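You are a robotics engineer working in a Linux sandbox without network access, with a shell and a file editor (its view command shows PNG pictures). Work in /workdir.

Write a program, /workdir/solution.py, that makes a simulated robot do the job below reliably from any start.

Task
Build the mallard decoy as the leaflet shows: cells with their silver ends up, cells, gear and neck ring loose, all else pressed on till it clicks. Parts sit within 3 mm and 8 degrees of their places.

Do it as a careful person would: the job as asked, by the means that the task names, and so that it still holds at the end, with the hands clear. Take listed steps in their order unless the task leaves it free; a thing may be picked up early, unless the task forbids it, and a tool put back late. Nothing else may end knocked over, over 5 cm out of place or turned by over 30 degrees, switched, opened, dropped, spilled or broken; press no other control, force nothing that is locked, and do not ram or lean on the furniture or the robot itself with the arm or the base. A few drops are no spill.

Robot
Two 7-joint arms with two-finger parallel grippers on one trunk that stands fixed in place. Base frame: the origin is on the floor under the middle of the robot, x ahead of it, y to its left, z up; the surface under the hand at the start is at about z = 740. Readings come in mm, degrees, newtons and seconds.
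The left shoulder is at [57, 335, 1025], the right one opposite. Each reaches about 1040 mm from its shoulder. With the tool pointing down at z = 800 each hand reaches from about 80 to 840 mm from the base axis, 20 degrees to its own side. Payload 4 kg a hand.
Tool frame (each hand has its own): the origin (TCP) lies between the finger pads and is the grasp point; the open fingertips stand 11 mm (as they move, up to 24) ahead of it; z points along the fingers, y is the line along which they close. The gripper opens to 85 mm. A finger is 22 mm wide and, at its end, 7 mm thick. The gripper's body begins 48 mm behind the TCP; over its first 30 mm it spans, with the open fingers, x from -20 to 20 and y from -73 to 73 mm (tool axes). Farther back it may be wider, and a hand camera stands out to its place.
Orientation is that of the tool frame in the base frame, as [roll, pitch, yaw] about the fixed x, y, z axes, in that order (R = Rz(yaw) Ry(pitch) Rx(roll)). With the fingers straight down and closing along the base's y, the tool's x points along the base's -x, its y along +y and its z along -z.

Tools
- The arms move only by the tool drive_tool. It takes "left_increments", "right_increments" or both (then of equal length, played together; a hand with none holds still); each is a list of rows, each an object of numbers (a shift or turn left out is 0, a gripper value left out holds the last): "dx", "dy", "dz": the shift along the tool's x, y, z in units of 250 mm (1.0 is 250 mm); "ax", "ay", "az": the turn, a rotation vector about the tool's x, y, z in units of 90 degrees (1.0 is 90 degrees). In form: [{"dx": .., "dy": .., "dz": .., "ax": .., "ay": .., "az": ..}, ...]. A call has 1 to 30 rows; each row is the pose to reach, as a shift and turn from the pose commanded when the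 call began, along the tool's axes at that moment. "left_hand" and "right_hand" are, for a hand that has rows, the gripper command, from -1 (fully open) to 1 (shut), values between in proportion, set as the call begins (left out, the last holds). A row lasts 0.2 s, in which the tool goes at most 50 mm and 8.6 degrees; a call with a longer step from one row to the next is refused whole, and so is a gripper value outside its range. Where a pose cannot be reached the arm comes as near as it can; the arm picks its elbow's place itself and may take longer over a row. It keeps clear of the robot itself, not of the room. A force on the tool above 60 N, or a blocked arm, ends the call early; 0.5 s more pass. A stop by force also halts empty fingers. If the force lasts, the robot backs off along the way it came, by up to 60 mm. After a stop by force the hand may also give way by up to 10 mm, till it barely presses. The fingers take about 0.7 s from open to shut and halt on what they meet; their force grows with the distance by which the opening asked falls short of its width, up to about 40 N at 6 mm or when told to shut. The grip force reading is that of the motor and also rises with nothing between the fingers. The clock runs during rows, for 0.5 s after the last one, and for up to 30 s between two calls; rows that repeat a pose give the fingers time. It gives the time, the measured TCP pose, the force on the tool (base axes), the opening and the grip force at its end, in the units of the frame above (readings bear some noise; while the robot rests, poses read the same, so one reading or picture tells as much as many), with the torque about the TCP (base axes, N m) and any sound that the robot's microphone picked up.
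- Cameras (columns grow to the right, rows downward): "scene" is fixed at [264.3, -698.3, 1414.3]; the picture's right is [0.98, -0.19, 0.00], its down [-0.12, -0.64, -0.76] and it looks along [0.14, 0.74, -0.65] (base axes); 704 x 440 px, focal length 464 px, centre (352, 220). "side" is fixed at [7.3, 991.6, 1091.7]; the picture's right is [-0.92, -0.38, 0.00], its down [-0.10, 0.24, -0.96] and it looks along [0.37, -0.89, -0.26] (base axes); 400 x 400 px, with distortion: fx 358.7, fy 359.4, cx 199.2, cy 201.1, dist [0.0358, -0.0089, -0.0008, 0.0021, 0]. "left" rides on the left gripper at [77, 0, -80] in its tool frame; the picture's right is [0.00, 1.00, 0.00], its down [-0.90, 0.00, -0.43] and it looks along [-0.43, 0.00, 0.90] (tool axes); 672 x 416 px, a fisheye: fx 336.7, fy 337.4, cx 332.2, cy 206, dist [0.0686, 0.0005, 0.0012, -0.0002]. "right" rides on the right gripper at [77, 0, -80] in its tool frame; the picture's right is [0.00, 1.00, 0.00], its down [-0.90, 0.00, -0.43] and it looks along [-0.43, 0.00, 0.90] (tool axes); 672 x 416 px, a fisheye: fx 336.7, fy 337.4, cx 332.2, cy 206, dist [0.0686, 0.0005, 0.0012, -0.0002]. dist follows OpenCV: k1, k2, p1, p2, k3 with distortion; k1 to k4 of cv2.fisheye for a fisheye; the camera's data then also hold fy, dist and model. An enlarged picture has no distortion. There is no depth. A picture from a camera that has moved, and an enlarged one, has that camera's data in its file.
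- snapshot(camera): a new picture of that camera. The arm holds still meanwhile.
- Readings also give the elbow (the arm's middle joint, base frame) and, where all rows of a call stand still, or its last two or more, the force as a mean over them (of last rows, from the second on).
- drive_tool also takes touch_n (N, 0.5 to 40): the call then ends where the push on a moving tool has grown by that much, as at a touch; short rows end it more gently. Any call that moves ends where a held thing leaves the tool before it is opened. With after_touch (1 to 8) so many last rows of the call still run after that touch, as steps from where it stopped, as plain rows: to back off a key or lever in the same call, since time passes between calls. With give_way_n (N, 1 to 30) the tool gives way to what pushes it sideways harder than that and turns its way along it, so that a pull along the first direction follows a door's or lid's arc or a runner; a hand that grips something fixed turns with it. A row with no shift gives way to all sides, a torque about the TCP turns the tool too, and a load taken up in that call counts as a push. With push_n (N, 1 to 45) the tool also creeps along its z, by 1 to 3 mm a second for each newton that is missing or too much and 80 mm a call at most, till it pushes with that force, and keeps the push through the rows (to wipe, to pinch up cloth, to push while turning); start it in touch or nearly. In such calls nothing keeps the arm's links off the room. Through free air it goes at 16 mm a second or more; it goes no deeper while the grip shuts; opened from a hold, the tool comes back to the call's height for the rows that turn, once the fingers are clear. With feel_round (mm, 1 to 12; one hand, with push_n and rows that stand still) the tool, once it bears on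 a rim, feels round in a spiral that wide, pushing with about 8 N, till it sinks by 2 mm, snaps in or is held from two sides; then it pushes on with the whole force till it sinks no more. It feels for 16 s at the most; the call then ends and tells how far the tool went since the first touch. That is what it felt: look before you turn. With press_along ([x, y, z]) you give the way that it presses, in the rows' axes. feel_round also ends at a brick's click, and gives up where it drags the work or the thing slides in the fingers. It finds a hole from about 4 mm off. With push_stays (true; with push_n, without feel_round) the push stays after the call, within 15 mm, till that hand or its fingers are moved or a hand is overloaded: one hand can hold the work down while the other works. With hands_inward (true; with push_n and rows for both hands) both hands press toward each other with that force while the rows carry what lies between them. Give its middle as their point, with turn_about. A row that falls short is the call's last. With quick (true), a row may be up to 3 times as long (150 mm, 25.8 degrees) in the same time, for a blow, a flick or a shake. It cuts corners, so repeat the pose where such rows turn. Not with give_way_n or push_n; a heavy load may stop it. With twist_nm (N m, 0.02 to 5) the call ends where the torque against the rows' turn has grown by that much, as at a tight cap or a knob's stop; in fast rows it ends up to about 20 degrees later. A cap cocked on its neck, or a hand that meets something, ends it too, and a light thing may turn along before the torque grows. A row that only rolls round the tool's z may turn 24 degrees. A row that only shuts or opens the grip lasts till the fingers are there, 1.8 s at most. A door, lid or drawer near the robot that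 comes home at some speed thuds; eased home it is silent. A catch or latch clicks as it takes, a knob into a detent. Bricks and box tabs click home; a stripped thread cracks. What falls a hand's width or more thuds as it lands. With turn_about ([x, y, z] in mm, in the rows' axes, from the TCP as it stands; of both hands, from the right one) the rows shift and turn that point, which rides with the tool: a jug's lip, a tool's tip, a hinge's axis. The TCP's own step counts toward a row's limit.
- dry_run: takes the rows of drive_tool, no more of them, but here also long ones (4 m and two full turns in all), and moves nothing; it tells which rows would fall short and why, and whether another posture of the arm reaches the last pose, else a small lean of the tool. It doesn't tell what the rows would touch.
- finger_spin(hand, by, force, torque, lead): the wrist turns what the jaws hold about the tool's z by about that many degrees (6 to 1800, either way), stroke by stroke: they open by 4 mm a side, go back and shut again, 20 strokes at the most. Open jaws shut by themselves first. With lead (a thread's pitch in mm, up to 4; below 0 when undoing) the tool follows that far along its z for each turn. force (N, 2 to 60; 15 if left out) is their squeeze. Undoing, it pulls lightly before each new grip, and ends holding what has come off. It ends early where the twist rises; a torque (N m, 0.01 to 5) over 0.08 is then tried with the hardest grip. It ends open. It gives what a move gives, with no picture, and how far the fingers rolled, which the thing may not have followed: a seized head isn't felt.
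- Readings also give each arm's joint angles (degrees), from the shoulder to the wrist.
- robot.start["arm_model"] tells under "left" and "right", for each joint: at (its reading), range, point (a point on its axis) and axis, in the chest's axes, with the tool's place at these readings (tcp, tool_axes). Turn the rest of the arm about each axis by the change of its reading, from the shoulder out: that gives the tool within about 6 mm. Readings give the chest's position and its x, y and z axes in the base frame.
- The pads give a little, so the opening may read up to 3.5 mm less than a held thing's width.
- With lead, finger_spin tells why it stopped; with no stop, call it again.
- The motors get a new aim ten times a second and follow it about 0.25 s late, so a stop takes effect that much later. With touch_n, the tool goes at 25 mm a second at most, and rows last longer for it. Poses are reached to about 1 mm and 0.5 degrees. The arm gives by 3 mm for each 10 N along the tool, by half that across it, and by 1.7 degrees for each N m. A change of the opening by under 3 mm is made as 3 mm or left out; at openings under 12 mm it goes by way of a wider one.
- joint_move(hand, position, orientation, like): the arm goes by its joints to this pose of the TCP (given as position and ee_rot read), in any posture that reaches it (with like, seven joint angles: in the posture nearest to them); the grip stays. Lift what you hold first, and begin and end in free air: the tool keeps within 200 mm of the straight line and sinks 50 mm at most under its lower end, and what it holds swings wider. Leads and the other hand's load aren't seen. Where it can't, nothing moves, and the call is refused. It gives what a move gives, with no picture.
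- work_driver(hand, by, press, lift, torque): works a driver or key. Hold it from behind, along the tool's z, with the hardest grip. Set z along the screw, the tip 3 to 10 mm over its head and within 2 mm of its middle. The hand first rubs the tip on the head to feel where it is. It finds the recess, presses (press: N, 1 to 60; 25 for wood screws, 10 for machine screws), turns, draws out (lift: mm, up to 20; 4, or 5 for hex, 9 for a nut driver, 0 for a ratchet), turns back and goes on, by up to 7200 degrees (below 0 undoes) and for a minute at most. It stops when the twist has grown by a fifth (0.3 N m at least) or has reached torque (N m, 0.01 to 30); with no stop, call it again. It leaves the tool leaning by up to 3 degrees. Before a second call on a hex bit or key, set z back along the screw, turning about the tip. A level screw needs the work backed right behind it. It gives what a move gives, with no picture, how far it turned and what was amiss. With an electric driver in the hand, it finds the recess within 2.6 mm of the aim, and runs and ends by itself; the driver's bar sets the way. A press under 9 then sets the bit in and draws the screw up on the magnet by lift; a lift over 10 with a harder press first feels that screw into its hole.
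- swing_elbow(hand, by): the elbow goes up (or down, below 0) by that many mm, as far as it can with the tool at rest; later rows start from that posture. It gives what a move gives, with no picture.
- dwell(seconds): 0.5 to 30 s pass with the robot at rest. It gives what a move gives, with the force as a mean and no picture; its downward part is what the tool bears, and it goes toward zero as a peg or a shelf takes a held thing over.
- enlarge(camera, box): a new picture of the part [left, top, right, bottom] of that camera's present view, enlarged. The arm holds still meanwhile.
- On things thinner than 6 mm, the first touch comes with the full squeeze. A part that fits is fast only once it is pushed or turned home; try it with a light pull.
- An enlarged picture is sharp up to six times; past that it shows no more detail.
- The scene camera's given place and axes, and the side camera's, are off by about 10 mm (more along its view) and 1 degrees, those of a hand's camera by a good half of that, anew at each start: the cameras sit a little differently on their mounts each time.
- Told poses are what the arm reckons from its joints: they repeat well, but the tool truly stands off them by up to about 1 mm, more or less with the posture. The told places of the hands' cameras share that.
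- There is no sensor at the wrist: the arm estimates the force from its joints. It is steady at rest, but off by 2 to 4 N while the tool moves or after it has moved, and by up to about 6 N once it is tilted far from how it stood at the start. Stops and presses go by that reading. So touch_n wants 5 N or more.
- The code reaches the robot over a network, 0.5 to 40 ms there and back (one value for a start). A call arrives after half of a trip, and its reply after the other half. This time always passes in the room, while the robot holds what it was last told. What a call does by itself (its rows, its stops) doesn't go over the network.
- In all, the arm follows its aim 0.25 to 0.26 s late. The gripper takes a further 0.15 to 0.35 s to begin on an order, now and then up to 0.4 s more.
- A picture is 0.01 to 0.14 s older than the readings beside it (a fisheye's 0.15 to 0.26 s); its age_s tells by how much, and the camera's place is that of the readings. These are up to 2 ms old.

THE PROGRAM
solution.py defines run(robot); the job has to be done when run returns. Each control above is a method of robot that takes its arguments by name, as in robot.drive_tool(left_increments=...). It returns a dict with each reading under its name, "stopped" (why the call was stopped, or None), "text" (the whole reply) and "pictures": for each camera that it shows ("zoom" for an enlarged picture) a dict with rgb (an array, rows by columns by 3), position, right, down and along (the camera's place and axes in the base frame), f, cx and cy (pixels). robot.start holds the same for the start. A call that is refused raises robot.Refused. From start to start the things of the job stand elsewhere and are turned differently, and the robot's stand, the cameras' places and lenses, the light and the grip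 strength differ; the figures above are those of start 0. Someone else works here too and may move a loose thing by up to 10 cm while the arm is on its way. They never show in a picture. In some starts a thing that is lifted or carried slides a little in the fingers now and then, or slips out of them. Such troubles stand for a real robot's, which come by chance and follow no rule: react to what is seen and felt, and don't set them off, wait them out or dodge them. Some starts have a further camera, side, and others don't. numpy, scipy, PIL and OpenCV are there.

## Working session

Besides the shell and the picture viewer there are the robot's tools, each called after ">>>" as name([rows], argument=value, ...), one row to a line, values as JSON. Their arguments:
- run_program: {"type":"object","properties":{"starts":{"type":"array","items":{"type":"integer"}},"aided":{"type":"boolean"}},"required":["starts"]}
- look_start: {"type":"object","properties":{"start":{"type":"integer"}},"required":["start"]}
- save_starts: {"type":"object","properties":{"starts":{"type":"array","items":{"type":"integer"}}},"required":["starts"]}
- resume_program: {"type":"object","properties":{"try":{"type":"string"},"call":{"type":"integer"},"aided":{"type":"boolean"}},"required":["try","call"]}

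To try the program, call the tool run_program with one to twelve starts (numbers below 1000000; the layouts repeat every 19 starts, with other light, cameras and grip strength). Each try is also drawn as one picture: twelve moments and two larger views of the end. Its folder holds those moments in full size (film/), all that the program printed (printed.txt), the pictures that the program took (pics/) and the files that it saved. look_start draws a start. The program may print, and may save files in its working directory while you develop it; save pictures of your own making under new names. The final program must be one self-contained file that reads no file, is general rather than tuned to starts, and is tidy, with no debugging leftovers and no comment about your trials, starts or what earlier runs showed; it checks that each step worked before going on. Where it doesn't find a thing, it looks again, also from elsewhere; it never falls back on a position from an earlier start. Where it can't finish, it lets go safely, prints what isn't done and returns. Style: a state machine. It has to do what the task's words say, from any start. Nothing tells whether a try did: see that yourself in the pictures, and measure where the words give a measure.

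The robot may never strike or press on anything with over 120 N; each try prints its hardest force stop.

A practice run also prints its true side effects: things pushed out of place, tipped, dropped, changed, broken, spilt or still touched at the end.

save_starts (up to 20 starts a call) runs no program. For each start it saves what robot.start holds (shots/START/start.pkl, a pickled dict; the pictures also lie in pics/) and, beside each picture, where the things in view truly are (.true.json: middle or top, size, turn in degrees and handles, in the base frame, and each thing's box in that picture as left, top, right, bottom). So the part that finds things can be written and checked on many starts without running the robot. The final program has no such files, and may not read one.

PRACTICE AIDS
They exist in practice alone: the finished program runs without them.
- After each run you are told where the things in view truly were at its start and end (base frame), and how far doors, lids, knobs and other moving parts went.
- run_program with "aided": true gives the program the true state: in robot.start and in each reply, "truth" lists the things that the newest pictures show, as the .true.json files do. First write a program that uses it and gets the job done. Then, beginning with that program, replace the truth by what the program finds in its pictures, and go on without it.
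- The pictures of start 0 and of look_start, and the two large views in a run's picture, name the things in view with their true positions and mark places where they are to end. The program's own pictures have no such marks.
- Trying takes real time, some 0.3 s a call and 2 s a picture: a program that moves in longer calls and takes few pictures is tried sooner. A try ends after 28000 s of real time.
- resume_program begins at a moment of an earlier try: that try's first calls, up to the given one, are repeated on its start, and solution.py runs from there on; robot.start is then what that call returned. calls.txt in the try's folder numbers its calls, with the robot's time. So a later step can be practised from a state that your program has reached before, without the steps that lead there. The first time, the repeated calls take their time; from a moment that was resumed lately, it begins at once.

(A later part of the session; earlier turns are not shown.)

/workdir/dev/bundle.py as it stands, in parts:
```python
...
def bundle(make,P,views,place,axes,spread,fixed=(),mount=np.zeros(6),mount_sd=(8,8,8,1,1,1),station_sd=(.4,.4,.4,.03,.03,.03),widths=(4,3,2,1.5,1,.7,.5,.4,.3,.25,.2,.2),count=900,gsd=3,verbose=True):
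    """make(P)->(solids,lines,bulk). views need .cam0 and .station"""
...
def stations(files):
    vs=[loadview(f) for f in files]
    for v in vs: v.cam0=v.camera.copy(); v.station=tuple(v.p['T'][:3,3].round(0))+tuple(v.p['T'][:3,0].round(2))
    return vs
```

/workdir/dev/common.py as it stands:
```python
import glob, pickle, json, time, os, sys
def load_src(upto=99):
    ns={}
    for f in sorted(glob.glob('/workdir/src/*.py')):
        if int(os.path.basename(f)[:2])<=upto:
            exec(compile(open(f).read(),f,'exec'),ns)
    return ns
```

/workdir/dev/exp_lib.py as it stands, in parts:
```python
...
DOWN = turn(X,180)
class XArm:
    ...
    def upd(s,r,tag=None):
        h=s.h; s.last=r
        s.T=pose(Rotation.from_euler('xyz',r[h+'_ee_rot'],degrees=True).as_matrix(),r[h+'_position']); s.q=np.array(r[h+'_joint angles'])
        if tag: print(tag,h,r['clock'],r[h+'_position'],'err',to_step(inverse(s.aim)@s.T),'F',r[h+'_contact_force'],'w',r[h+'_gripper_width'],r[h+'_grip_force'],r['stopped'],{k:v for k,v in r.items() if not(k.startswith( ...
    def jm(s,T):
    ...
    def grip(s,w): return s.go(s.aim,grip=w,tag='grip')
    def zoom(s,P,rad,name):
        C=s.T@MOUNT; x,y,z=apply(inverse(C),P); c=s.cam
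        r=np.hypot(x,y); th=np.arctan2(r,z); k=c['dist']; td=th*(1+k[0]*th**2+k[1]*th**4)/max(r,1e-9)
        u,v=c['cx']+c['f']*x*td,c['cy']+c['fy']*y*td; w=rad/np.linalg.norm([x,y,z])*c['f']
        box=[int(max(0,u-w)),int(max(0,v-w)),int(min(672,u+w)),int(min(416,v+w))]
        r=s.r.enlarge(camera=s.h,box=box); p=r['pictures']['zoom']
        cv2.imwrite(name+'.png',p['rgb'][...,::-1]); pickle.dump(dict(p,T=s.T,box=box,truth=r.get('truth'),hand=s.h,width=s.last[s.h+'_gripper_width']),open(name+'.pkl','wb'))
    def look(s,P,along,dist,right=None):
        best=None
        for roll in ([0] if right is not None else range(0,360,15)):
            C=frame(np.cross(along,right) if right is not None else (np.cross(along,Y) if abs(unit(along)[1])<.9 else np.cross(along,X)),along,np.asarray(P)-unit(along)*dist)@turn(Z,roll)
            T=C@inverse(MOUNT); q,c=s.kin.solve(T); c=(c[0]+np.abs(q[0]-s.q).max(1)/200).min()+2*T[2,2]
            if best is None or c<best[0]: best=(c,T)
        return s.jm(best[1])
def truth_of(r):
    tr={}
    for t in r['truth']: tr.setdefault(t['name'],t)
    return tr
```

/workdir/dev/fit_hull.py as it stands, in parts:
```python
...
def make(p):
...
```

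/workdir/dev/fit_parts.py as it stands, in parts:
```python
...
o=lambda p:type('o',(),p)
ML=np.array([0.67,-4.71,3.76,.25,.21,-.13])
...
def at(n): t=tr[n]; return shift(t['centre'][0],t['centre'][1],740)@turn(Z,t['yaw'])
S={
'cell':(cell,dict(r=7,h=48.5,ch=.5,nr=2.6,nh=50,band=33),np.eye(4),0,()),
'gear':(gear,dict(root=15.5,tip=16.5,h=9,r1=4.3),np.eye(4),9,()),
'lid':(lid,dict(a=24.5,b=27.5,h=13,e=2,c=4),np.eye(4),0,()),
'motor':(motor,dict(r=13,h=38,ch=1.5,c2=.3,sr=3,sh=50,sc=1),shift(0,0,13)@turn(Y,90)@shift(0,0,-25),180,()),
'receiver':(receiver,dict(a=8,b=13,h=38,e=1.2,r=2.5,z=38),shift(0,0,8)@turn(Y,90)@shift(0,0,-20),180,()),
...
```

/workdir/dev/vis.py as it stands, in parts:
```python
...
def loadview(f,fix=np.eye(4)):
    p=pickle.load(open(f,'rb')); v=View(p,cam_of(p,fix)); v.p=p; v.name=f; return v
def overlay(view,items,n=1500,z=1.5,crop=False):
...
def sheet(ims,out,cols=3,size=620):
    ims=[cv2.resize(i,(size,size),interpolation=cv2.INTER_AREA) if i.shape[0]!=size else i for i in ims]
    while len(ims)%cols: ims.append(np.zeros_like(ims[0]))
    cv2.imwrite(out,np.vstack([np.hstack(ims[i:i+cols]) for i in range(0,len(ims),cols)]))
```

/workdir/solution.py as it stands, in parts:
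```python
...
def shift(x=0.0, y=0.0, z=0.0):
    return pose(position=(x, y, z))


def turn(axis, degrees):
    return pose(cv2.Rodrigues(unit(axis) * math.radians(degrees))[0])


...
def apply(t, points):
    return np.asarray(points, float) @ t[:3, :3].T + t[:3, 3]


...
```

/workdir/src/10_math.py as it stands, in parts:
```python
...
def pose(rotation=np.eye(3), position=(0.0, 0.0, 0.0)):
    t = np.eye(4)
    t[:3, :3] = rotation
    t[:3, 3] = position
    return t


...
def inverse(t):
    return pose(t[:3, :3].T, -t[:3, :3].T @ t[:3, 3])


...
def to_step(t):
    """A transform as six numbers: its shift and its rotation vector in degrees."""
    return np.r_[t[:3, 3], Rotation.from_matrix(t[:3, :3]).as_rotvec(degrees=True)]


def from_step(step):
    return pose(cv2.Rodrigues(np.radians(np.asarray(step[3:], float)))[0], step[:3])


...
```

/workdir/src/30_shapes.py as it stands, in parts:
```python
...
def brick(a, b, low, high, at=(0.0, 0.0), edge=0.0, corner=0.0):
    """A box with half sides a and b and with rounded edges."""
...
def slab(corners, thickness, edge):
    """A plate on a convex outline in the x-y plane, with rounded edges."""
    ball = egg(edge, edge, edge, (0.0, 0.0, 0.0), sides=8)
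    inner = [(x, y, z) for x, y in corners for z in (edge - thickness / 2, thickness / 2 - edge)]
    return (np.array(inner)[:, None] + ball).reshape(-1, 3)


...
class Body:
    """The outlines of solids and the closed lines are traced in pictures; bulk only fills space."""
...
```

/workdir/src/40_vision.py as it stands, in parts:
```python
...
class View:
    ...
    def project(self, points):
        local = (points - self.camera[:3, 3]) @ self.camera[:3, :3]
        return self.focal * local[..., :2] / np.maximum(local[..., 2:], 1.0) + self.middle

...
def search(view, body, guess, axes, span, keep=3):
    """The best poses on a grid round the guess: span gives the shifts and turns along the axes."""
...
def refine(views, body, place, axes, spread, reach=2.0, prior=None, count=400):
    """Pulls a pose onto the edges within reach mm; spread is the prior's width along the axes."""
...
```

View /workdir/view/m1.png

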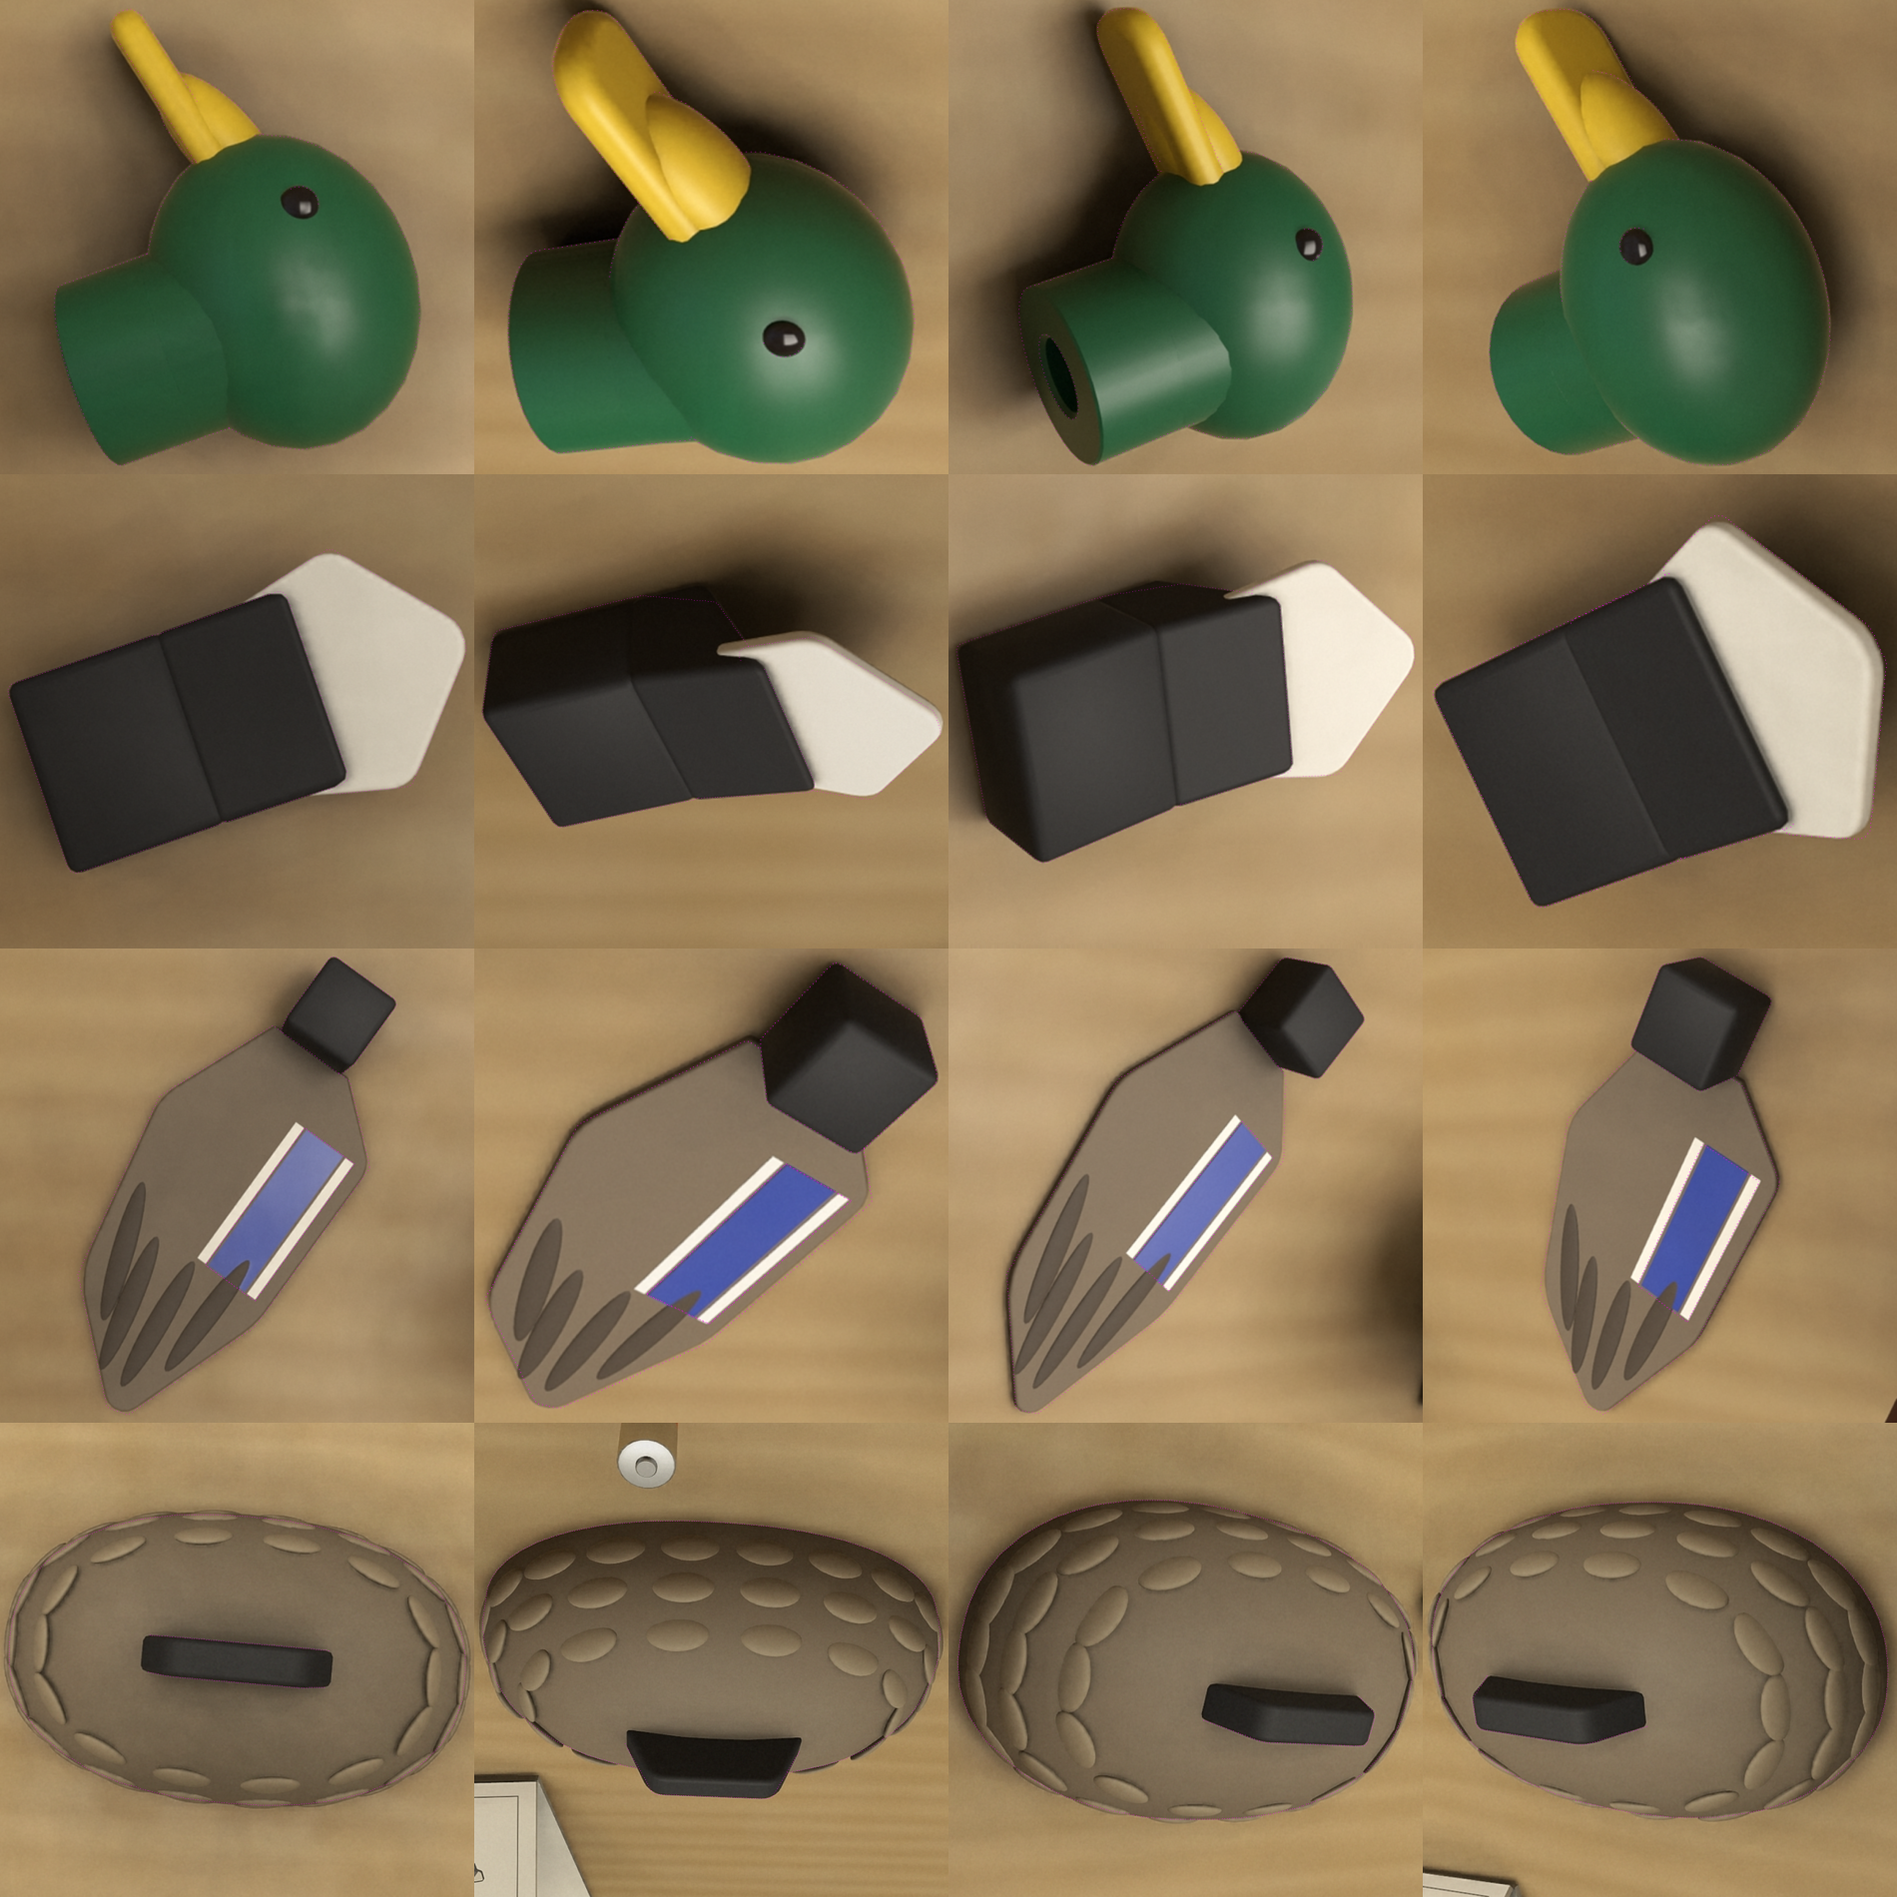

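```bash
cd /workdir; python - <<'E'
s=open('dev/exp_lib.py').read()
s=s.replace("    def zoom(s,P,rad,name):\n","    def zoom(s,P,rad,name):\n        if getattr(s,'still',None) is not s.last: s.upd(s.r.dwell(seconds=0.5)); s.still=s.last\n")
open('dev/exp_lib.py','w').write(s)
E
cat > dev/exp4.py <<'E'
def dirn(az,el): return np.array([math.cos(math.radians(az))*math.cos(math.radians(el)),math.sin(math.radians(az))*math.cos(math.radians(el)),-math.sin(math.radians(el))])
def run(robot):
    L=XArm(robot,'left'); R=XArm(robot,'right')
    tr=truth_of(robot.start)
    L.jm(shift(400,520,1120)@DOWN)
    H=np.array([480,-31,810.])
    for i,yaw in enumerate((-100,0,100)):
        if R.jm(shift(480,-31,1070)@turn(Z,yaw)@DOWN): R.zoom(H,150,f'hull{i}')
    for i,(az,el) in enumerate(((20,45),(100,45),(-60,55))):
        if R.look(H,dirn(az,el),370): R.zoom(H,150,f'hull{i+3}')
    def views(A,name,t,rad,azs):
        P=np.array(t['centre'],float); k=0
        for az,el,d in [(0,72,230)]+[(a,e,230) for a,e in azs]:
            if A.look(P,dirn(az,el),d+rad/2): A.zoom(P,rad,f'{name}{k}'); k+=1
    for name,key,rad in(('head','green drake head',55),('tail','decoy tail',48),('left','left decoy wing',85),('ring','white neck ring',28)):
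        views(R,name,tr[key],rad,((0,35),(75,40),(-80,40),(150,52)) if name!='ring' else ((20,35),(80,45)))
    R.jm(shift(400,-520,1120)@DOWN)
    for name,key,rad in(('lid','yellow cell lid',42),('receiver','blue receiver',32),('back','decoy back',100),('motor','wing motor',34),('gear','red drive gear',25),('cell','orange cell',34)):
        views(L,name,tr[key],rad,((0,38),(-80,40),(60,45)) if name in('lid','back','receiver') else ((-20,35),(-90,40)))
    # the left hand, seen by the right camera
    for tag,yaw in(('side',0),('flat',90)):
        T=shift(480,200,1000)@turn(Z,yaw)@DOWN; L.jm(T)
        R.look(apply(T,[0,0,-90]),dirn(90,8),420)
        for w in(85,50,16):
            L.grip(w); robot.dwell(seconds=.5)
            R.zoom(apply(T,[0,0,-30]),95,f'hand_{tag}{w}'); pickle.dump((L.T,w),open(f'hand_{tag}{w}.tool','wb'))
            if tag=='side': L.zoom(apply(T,[0,0,0]),85,f'own{w}')
        R.zoom(apply(T,[0,0,-130]),200,f'hand_{tag}all'); pickle.dump((L.T,w),open(f'hand_{tag}all.tool','wb'))
E
cat src/10* src/20* dev/exp_lib.py dev/exp4.py > solution.py
```

```text
(no output)
```

>>> run_program(starts=[3], aided=true)

```text
start 3: the program ran to its end; ended at 398 s after 214 calls; force stops 0; side effects: none; picture: runs/009_start3/film.png
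truly, at the start (base frame, mm): decoy hull middle [480.0, -31.0, 802.0], turned -90.0 degrees; orange cell middle [323.0, 69.0, 765.0], turned 105.0 degrees; orange cell middle [603.0, 104.0, 765.0], turned -73.0 degrees; orange cell middle [297.0, -28.0, 765.0], turned 176.0 degrees; orange cell middle [455.0, 259.0, 765.0], turned 82.0 degrees; red drive gear middle [341.0, -8.0, 744.0], turned -174.0 degrees; white neck ring middle [300.0, -141.0, 744.0], turned 17.0 degrees; yellow cell lid middle [430.0, 157.0, 746.0], turned 25.0 degrees; wing motor middle [549.0, 406.0, 753.0], turned 49.0 degrees; blue receiver middle [534.0, 138.0, 748.0], turned 111.0 degrees; decoy back middle [571.0, 275.0, 776.0], turned -95.0 degrees; green drake head middle [481.0, -424.0, 757.0], turned -161.0 degrees; decoy tail middle [344.0, -514.0, 755.0], turned -72.0 degrees; left decoy wing middle [440.0, -260.0, 750.0], turned -126.0 degrees; right decoy wing middle [604.0, -298.0, 750.0], turned 15.0 degrees; drilled block middle [335.0, 240.0, 751.0], turned -90.0 degrees
truly, at the end (base frame, mm): decoy hull middle [480.0, -31.0, 802.0], turned -90.0 degrees; orange cell middle [323.0, 69.0, 765.0], turned 105.0 degrees; orange cell middle [603.0, 104.0, 765.0], turned -73.0 degrees; orange cell middle [297.0, -28.0, 765.0], turned 176.0 degrees; orange cell middle [455.0, 259.0, 765.0], turned 82.0 degrees; red drive gear middle [341.0, -8.0, 744.0], turned -174.0 degrees; white neck ring middle [300.0, -141.0, 744.0], turned 17.0 degrees; yellow cell lid middle [430.0, 157.0, 746.0], turned 25.0 degrees; wing motor middle [549.0, 406.0, 753.0], turned 49.0 degrees; blue receiver middle [534.0, 138.0, 748.0], turned 111.0 degrees; decoy back middle [571.0, 275.0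, 776.0], turned -95.0 degrees; green drake head middle [481.0, -424.0, 757.0], turned -161.0 degrees; decoy tail middle [344.0, -514.0, 755.0], turned -72.0 degrees; left decoy wing middle [440.0, -260.0, 750.0], turned -126.0 degrees; right decoy wing middle [604.0, -298.0, 750.0], turned 15.0 degrees; drilled block middle [335.0, 240.0, 751.0], turned -90.0 degrees

jm left 262.6 [453.9, 265.8, 910.7] err [ 0.22 -0.07 -0.43  0.07 -0.05  0.12] F [1.7, 0.1, 0.8] w 85.1 0.0 None 
jm left 271.7 [525.8, 386.5, 907.6] err [-0.28  0.23 -0.12 -0.07  0.18 -0.12] F [0.9, -2.4, -1.6] w 85.1 0.0 None 
jm left 278.1 [525.3, 187.5, 924.3] err [-0.12 -0.62  0.08  0.11 -0.07 -0.03] F [0.2, -0.2, -0.1] w 85.1 0.0 None 
jm left 284.0 [528.6, 430.5, 896.0] err [ 0.64 -0.2  -0.34 -0.09 -0.05 -0.08] F [0.3, -1.3, -1.1] w 85.1 0.0 None 
jm left 298.6 [463.0, 454.4, 859.9] err [-0.52  0.04  0.47 -0.15  0.19 -0.09] F [2.9, -1.2, -0.2] w 85.1 0.0 None 
jm left 303.1 [549.0, 491.6, 870.7] err [-0.08  0.    0.51 -0.1  -0.07 -0.  ] F [-1.9, -0.4, -1.1] w 85.1 0.3 None 
jm left 314.4 [326.9, 10.0, 883.3] err [ 0.4   0.77  0.62 -0.11  0.05 -0.04] F [0.6, -1.5, -2.4] w 85.1 0.1 None 
jm left 320.8 [238.9, 1.4, 841.7] err [ 0.38 -0.12  0.14 -0.01  0.07  0.12] F [0.6, -0.1, -3.1] w 85.1 0.0 None 
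jm left 333.1 [350.3, 75.1, 858.1] err [-0.05  0.19  0.23 -0.14  0.05  0.02] F [-0.4, -1.3, -0.3] w 85.1 0.0 None 
jm left 345.9 [311.5, 78.2, 910.2] err [ 0.09  0.1   0.13  0.05 -0.01  0.16] F [1.3, -2.8, -0.7] w 85.1 0.1 None 
REFUSED it found no way there; nothing moved [ 65.3  25.8  -6.2 123.6  24.4  52.6 114.9] [103.37  33.83   0.08 132.69  55.75  54.06  98.35]
jm left 361.2 [340.5, 157.8, 879.9] err [-0.16 -0.31 -0.25 -0.17  0.01  0.02] F [1.0, 0.2, -0.8] w 85.1 0.0 None 
jm left 366.7 [479.7, 199.8, 999.8] err [-0.3  0.2  0.2  0.2  0.   0.2] F [0.7, 0.0, -1.5] w 85.1 0.0 None 
jm right 371.6 [462.3, -107.4, 1164.1] err [-0.05  0.03 -0.02 -0.03  0.17 -0.2 ] F [4.4, 1.6, -1.9] w 85.1 0.1 None 
grip left 372.3 [480.0, 200.0, 1000.0] err [0.  0.  0.  0.2 0.  0.1] F [0.9, -0.2, -1.2] w 85.1 0.1 None 
grip left 376.7 [480.0, 200.0, 999.9] err [0.  0.  0.1 0.2 0.  0.1] F [0.9, -0.2, -1.2] w 50.4 0.0 None 
grip left 380.3 [480.0, 200.0, 999.9] err [0.  0.  0.1 0.2 0.  0.1] F [0.9, -0.2, -1.2] w 16.3 0.0 None 
jm left 387.6 [479.7, 200.2, 999.8] err [ 0.2 -0.3  0.2 -0.2 -0.   0.1] F [0.6, -1.2, -0.9] w 16.3 0.1 None 
jm right 389.3 [471.3, -107.0, 1167.6] err [ 0.11 -0.43 -0.04  0.2  -0.09  0.1 ] F [3.6, 0.6, -0.6] w 85.1 0.0 None 
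grip left 391.0 [479.7, 200.2, 999.8] err [ 0.2 -0.3  0.2 -0.2 -0.   0.1] F [0.6, -1.1, -1.1] w 84.9 0.0 None 
grip left 394.4 [479.7, 200.2, 999.8] err [ 0.2 -0.3  0.2 -0.2 -0.   0.1] F [0.6, -1.2, -1.1] w 49.9 0.1 None 
grip left 396.7 [479.7, 200.2, 999.8] err [ 0.2 -0.3  0.2 -0.2 -0.   0.1] F [0.7, -1.2, -1.1] w 16.1 0.0 None
```

```bash
cd /workdir; grep -v "^jm\|^grip" runs/009_start3/printed.txt | cut -c1-200; cat > dev/fit_parts2.py <<'E'
from fit_parts import *
import fit_hull
D='runs/009_start3/'
if not os.path.exists('dev/mr2.pkl'):
    P,T,m=pickle.load(open('dev/hull2.pkl','rb')); B=Body(*fit_hull.make(P)); vs=stations(sorted(glob.glob(D+'hull?.pkl')))
    P,T,MR,s=bundle(fit_hull.make,P,vs,T,T@shift(0,0,85),(2,2,.5,0,0,.3),fixed=tuple(P)[1:],widths=(6,5,4,3,2,1.5,1,.7,.5,.3,.2)); pickle.dump(MR,open('dev/mr2.pkl','wb'))
MR=pickle.load(open('dev/mr2.pkl','rb'))
def tail(p):
    g=o(p)
    wedge=apply(turn(X,90),slab([(g.w0,g.e),(g.w0,g.h-g.e),(g.w1,g.z1),(g.w2,g.z2),(g.w3,g.e)],2*g.b,g.e))
    fan=apply(shift(g.fx,0,g.fz)@turn(Y,g.fa),slab([(12,g.f0),(0,g.f1),(-g.fl,g.f2),(-g.fl,-g.f2),(0,-g.f1),(12,-g.f0)],g.ft,1.2))
    return [brick(g.a,g.b,0,g.h,edge=g.e),wedge,fan],[]
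FIX=dict(cell=dict(nh=50,r=7),gear=dict(h=9),lid=dict(a=24.5,b=27.5,e=2),motor=dict(sh=50,r=13),receiver=dict(a=8,b=13,e=1.2),ring=dict(ch=.4),tail=dict(b=17,e=1.4),left=dict(a=12,e=1.5),head={},back=dict(t=12))
ims=[]
for name in sys.argv[1:]:
    mk=S[name][0]; P,T=pickle.load(open(f'dev/fit_{name}.pkl','rb')); P.update(FIX[name])
    if name=='tail': mk=tail; P.update(w3=-25,w2=-33,z2=12)
    if name=='left': P.update(sa=8.3,sb=11.5,sx=-22,z=1.5,t=3)
    if name=='ring': P.update(r=18.4,h=9,r1=7.5)
    if name=='receiver': P.update(h=38,z=38)
    if name=='lid': P.update(h=13)
    m=ML if name in('cell','gear','lid','motor','receiver','back') else MR
    vs=stations(sorted(glob.glob(D+name+'?.pkl'))); B=Body(*mk(P))
    for v in vs: v.camera=v.cam0@from_step(m)
    ax=pose(position=apply(T,B.centre)); c,st=search(vs[0],B,T,ax,(10,10,0,0,0,9),3)
    T=max([refine(vs,B,t,ax,(5,5,.01 if name!='head' else 3,0,0,5),st) for t in c],key=lambda f:f.support).place
    print('==',name,len(vs)); w=(1.5,1,1,.7,.7,.5,.5,.4,.3,.3,.2,.2,.15,.15)
    P,T,m2,s=bundle(mk,P,vs,T,ax,(5,5,.01,0,0,5) if name!='head' else (5,5,3,5,5,5),fixed=tuple(FIX[name]),mount=m,mount_sd=(.2,.2,.2,.02,.02,.02),widths=w,gsd=.5,station_sd=(.5,.5,.5,.03,.03,.03))
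    print('in truth frame',to_step(inverse(at(name))@T)); B=Body(*mk(P)); print('bbox',B.points.min(0),B.points.max(0),'lowest',apply(T,B.points)[:,2].min())
    ims+=[overlay(v,[(B,T)],crop=True,n=900,z=.8) for v in (vs*2)[1:5]]
    pickle.dump((P,T),open(f'dev/fit2_{name}.pkl','wb'))
sheet(ims,'view/m1.png',4,min(480,1900*4//len(ims)))
E
python dev/fit_parts2.py cell gear lid motor receiver ring | grep -v stations;  python dev/fit_parts2.py head tail left back
```

```text
no IK [ 323.26 -260.    874.82]
REFUSED via it found no way there; nothing moved [ 91.8  52.1  -1.1 134.5  31.5  56.3  51.4] [ 56.7   45.31  -1.51 131.07   9.68  56.61  -3.68]
REFUSED it found no way there; nothing moved [ 65.3  25.8  -6.2 123.6  24.4  52.6 114.9] [103.37  33.83   0.08 132.69  55.75  54.06  98.35]
support 0.80 pose [ 0.08  0.08  0.13  0.    0.   -0.01] mount [-4.58 -1.78  8.61  0.44  0.16  0.49] +- [0.44 0.41 0.41 0.05 0.08 0.1 ]
da=135.09
== cell 2
support 0.89 pose [ 0.14 -0.13  0.    0.    0.    0.09] mount [ 0.69 -4.75  3.73  0.25  0.21 -0.13] +- [0.19 0.19 0.2  0.02 0.02 0.02]
h=48.01(0.2), ch=-0.17, nr=2.58, band=34.17(0.5)
in truth frame [-0.57 -0.36 -0.04 -0.   -0.    9.16]
bbox [-7.17 -7.17 -0.17] [ 7.17  7.17 50.  ] lowest 739.7869534071694
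== gear 3
support 0.84 pose [ 0.2  -0.08 -0.    0.   -0.   -0.03] mount [ 0.72 -4.66  3.76  0.25  0.21 -0.13] +- [0.18 0.18 0.2  0.02 0.02 0.02]
root=15.40, tip=16.55, r1=4.35
in truth frame [-0.32 -0.21 -0.03 -0.    0.    8.87]
bbox [-15.1 -15.1   0. ] [15.1 15.1  9. ] lowest 739.965537252241
== lid 4
support 0.90 pose [ 0.38 -0.33 -0.    0.   -0.   -0.16] mount [ 0.72 -4.59  3.58  0.24  0.21 -0.13] +- [0.17 0.16 0.19 0.02 0.02 0.02]
h=13.08, c=5.44
in truth frame [-0.49  0.13 -0.04  0.   -0.    0.14]
bbox [-24.5 -27.5   0. ] [24.5  27.5  13.08] lowest 739.9608765829021
== motor 3
support 0.82 pose [ 0.    0.06 -0.   -0.    0.    0.01] mount [ 0.71 -4.66  3.69  0.25  0.21 -0.13] +- [0.18 0.17 0.19 0.02 0.02 0.02]
h=37.69(0.2), ch=1.52, c2=0.24(0.2), sr=3.00, sc=1.09(0.2)
in truth frame [-25.27  -0.43  13.01  -0.24  90.     0.24]
bbox [-13. -13.   0.] [13. 13. 50.] lowest 740.0070655493687
== receiver 4
support 0.66 pose [-0.6   1.37 -0.    0.   -0.   -0.52] mount [ 0.65 -4.62  3.67  0.25  0.21 -0.13] +- [0.17 0.17 0.19 0.02 0.02 0.02]
h=39.65, r=3.02(0.4), z=38.23(0.4)
in truth frame [  20.03    0.36    7.97  127.09    0.41 -127.09]
bbox [ -8. -13.   0.] [ 8.   13.   41.25] lowest 739.9716306709084
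== ring 2
support 0.88 pose [-0.05  0.07  0.   -0.    0.    0.82] mount [-4.55 -1.8   8.6   0.44  0.16  0.49] +- [0.18 0.18 0.2  0.02 0.02 0.02]
r=18.46, h=8.99, r1=8.55
in truth frame [ 0.51  0.36  0.03 -0.   -0.   -0.16]
bbox [-18.46 -18.46   0.  ] [18.46 18.46  8.99] lowest 740.0297311992182
== head 5
support 0.84 pose [ 0.2   0.72  0.07  0.56  0.18 -0.01] mount [-4.59 -1.73  8.61  0.43  0.16  0.49] +- [0.16 0.18 0.2  0.02 0.02 0.02]
stations [0.09 0.12 0.07 0.   0.   0.  ]
r=17.95, a=29.93, b=21.53, c=24.98, x=3.05, z=39.16, bx=44.94(0.3), bz=32.12(0.2), ba=13.13(0.3), bl=19.14(0.3), bw=10.01(0.2), bt=3.36, bc=7.34(0.4), ux=35.36(0.3), uz=37.86(0.3), ua=24.81(0.5), ul=16.01(0.4), uw=8.85(0.3), ut=6.55(0.4), er=3.33(0.2), ex=14.05(0.3), ey=17.03(0.3), ez=47.95(0.3), hr=8.58(0.2)
in truth frame [-18.83  31.88  16.97  83.81   8.18  -7.85]
bbox [-26.88 -21.53   0.  ] [63.77 21.53 64.15] lowest 738.6940118469665
== tail 5
support 0.84 pose [ 0.3   1.85 -0.    0.   -0.   -0.49] mount [-4.55 -1.67  8.5   0.43  0.16  0.49] +- [0.16 0.16 0.19 0.02 0.02 0.02]
stations [0.2  0.21 0.16 0.   0.   0.  ]
a=13.56, h=19.82, w0=-13.92(0.4), w1=-34.18(0.2), z1=22.66(0.2), w2=-29.84(0.3), z2=13.52(0.5), fx=-44.47(0.2), fz=23.03, fa=17.62(0.3), f0=17.12(0.2), f1=19.38(0.2), fl=14.98(0.2), f2=2.05(0.2), ft=3.28(0.2), w3=-24.41(0.3)
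in truth frame [23.46  0.55 -0.01  0.   -0.    0.27]
bbox [-60.03 -20.58  -0.  ] [13.56 20.58 29.12] lowest 739.986138114019
== left 4
support 0.84 pose [ 1.93  0.74 -0.   -0.   -0.    1.04] mount [-4.56 -1.79  8.56  0.44  0.16  0.49] +- [0.16 0.16 0.19 0.02 0.02 0.02]
stations [0.05 0.1  0.05 0.   0.   0.  ]
h=20.25(0.2), x0=-13.76(0.3), y0=12.81(0.3), x1=-35.00(0.2), y1=31.06(0.3), x2=-34.72(0.2), y2=90.14(0.4), x3=-18.31(0.3), y3=136.25(0.4), x4=-14.94(0.3), y4=137.65(0.3), x5=16.52(0.2), y5=109.44(0.3), x6=28.51(0.2), y6=49.66(0.3), x7=13.36(0.2), y7=12.65(0.3), t=1.52, z=2.27(0.2), sx=-19.93, sa=7.87, sb=11.08, s0=31.87, s1=84.08(0.2)
in truth frame [  2.86 -62.34  -0.04   0.     0.    -0.16]
bbox [-36. -12.   0.] [ 29.51 138.65  20.25] lowest 739.9588919979828
== back 4
support 0.72 pose [ 0.66  0.53 -0.    0.   -0.   -0.48] mount [ 0.76 -4.66  3.76  0.25  0.21 -0.13] +- [0.17 0.17 0.2  0.02 0.02 0.02]
stations [0.05 0.09 0.14 0.   0.   0.  ]
a=88.98, b=56.18, h=53.20(0.3), q=2.45, pw=2.31, x0=33.37(0.3), x1=20.59(0.2), top=72.77(0.2), e=2.19(0.2)
in truth frame [-0.25  0.18 -0.02  0.    0.    0.3 ]
bbox [-88.98 -56.18   0.  ] [88.98 56.18 72.77] lowest 739.9785058417126
```

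View /workdir/view/m1.png

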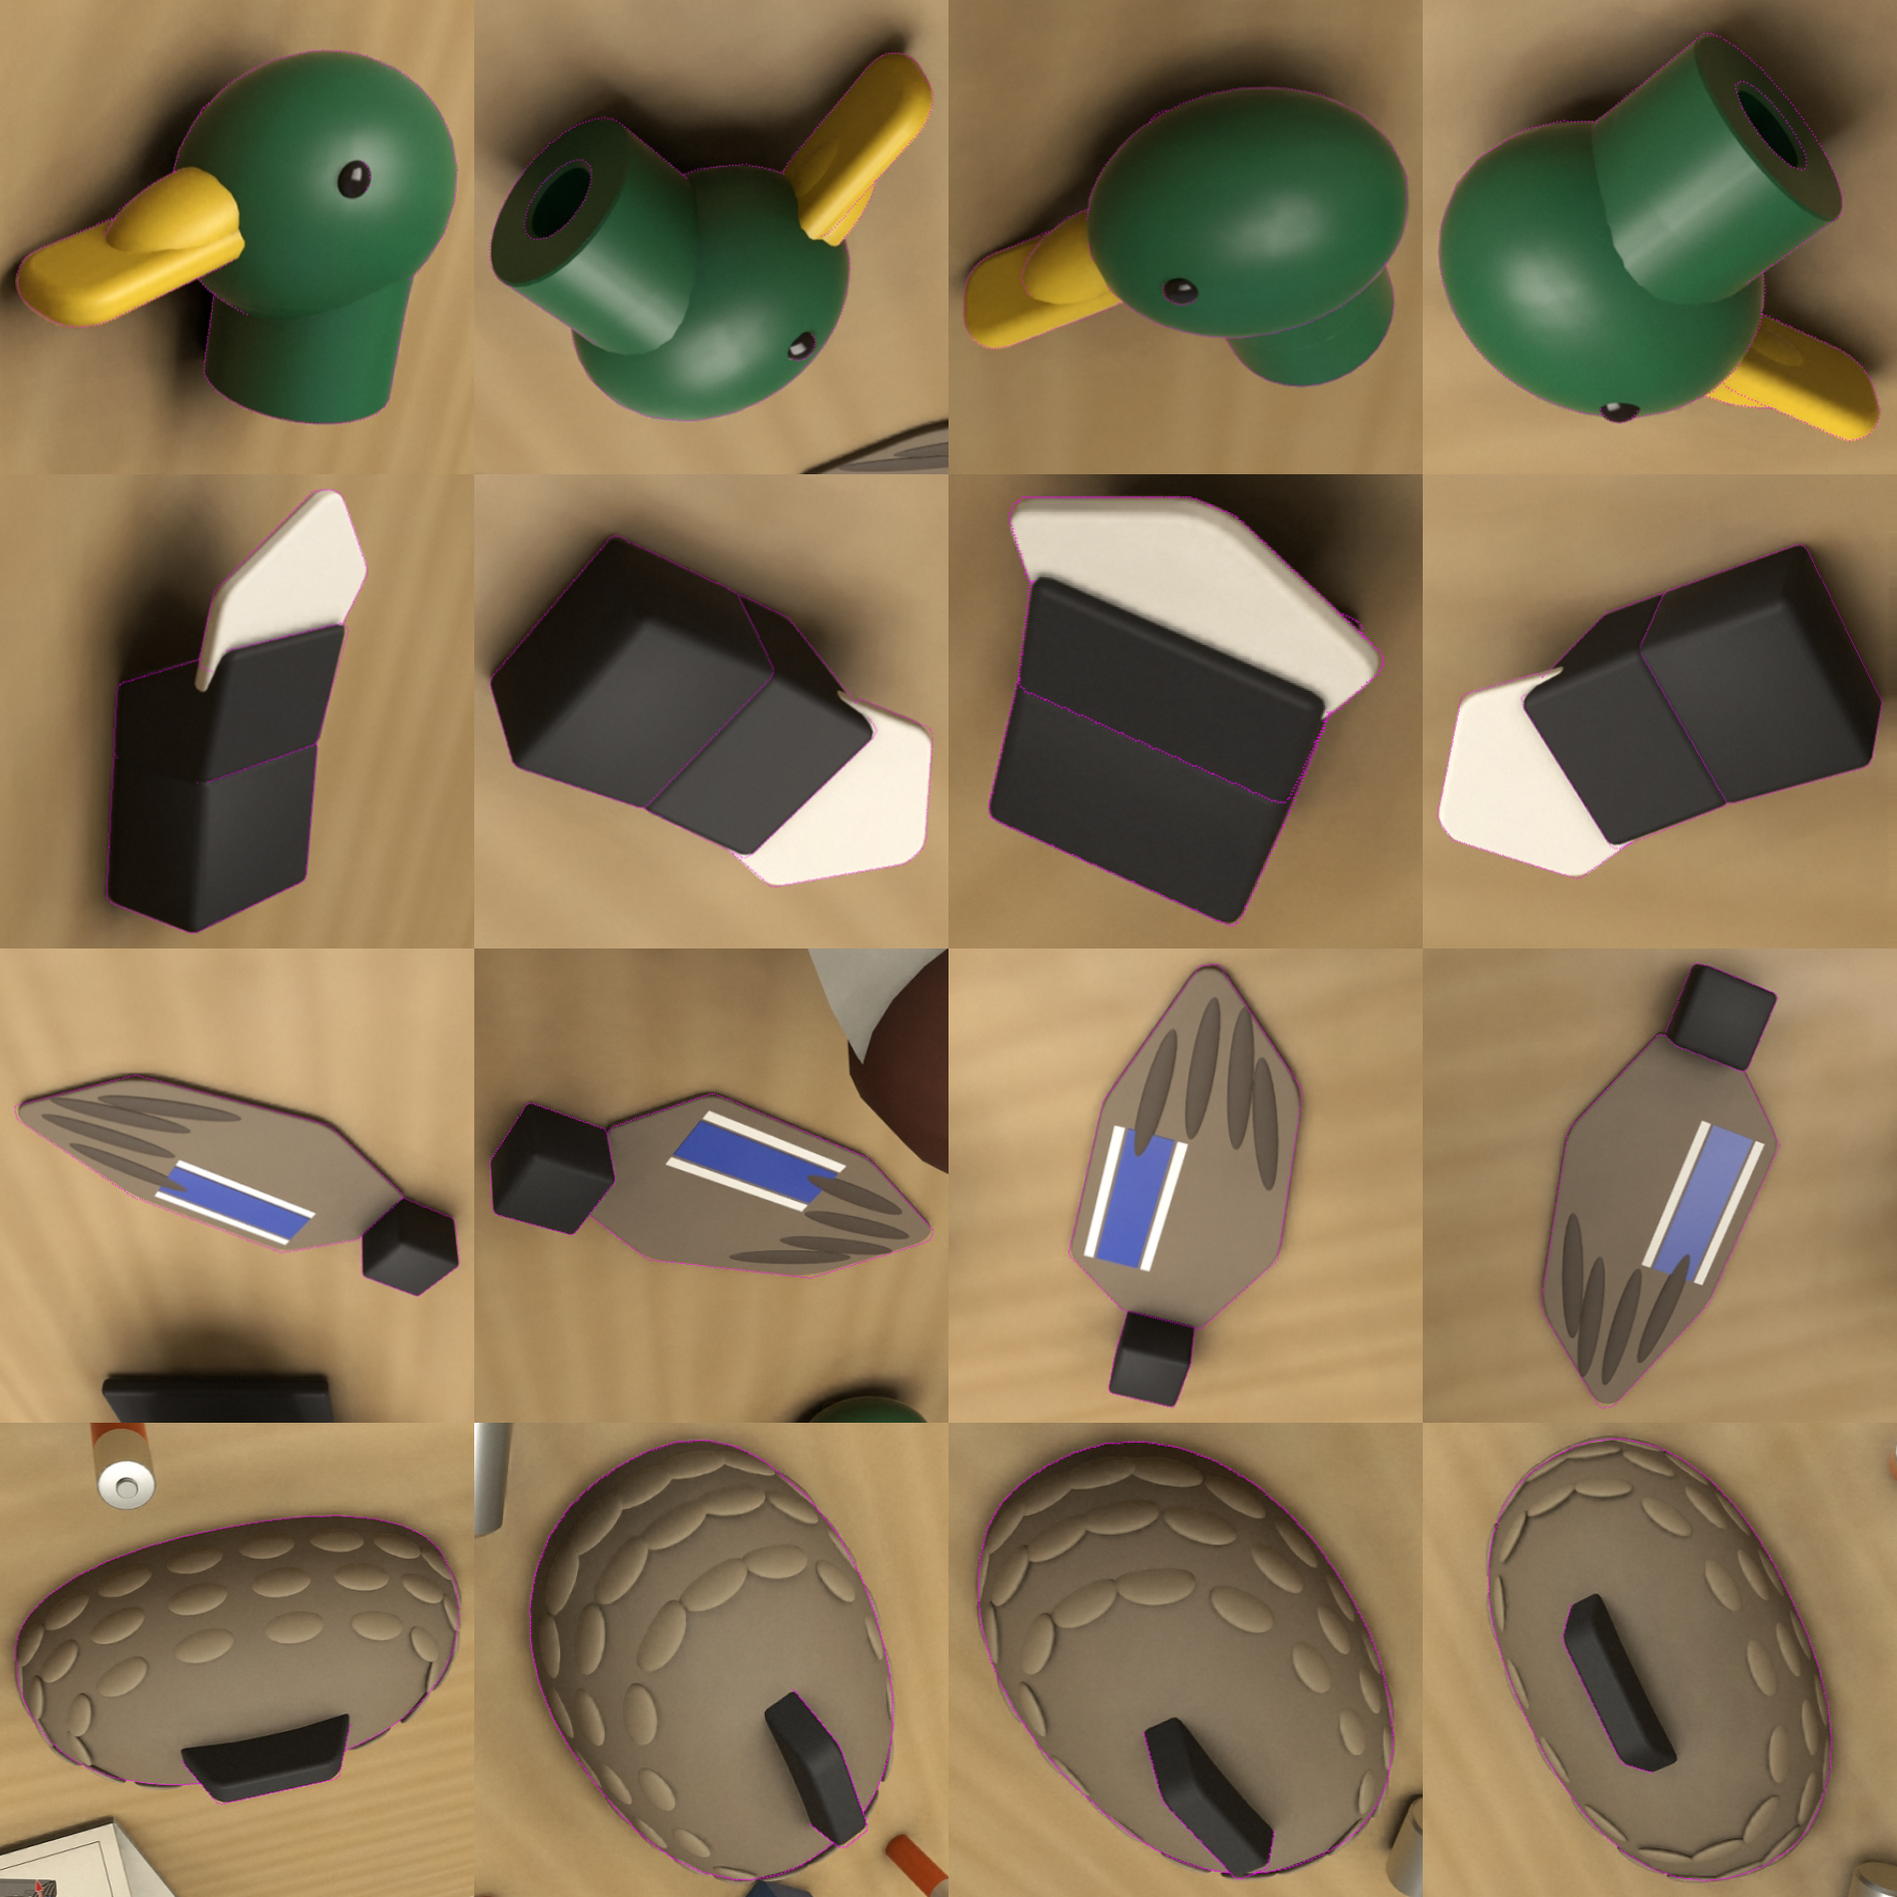

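```bash
cd /workdir; cat > dev/hand_ortho.py <<'E'
from vis import *
MR=pickle.load(open('dev/mr2.pkl','rb')); D='runs/009_start3/'
def ortho(name,ax,lo,hi,zlo,zhi,s,off=0):
    v=loadview(D+name+'.pkl',from_step(MR)); T,w=pickle.load(open(D+name+'.tool','rb'))
    a,z=np.meshgrid(np.arange(lo,hi,1/s),np.arange(zlo,zhi,1/s)); P=np.zeros(a.shape+(3,)); P[...,ax]=a; P[...,2]=z
    c=apply(inverse(T),v.camera[:3,3]); P[...,1-ax]=off*np.sign(c[1-ax])
    im=cv2.remap(v.rgb[...,::-1],v.project(apply(T,P)).astype(np.float32),None,cv2.INTER_CUBIC); im=(255*(im/255.)**.55).astype(np.uint8)
    g=20 if s>2 else 40
    for k in range(-400,400,g):
        if lo<k<hi: x=int((k-lo)*s); im[::4,x]=(0,0,255); cv2.putText(im,str(k),(x-8,10),0,.35,(0,0,255),1)
        if zlo<k<zhi: y=int((k-zlo)*s); im[y,::4]=(0,0,255); cv2.putText(im,str(k),(0,y-2),0,.35,(0,0,255),1)
    print(name,c); return im
a=[ortho('hand_%s%d'%(t,w),1,-85,85,-120,35,3.6,11) for t,w in(('flat',85),('flat',50),('flat',16))] if abs(apply(inverse(pickle.load(open(D+'hand_flat85.tool','rb'))[0]),[480,-200,1100])[0])>200 else None
b=[ortho('hand_side16',0,-85,85,-120,35,3.6,20),ortho('hand_sideall',0,-170,170,-275,35,1.8,0),ortho('hand_flatall',1,-170,170,-275,35,1.8,0)]
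cv2.imwrite('view/m1.png',np.vstack([np.hstack([i[:558,:612] for i in a]),np.hstack([i[:558,:612] for i in b])]))
E
python dev/hand_ortho.py
```

```text
hand_flat85 [-407.71    6.68 -146.61]
hand_flat50 [-407.71    6.68 -146.61]
hand_flat16 [-407.71    6.68 -146.61]
hand_side16 [   5.62  406.8  -150.04]
hand_sideall [   5.62  406.8  -150.04]
hand_flatall [-407.71    6.68 -146.61]
```

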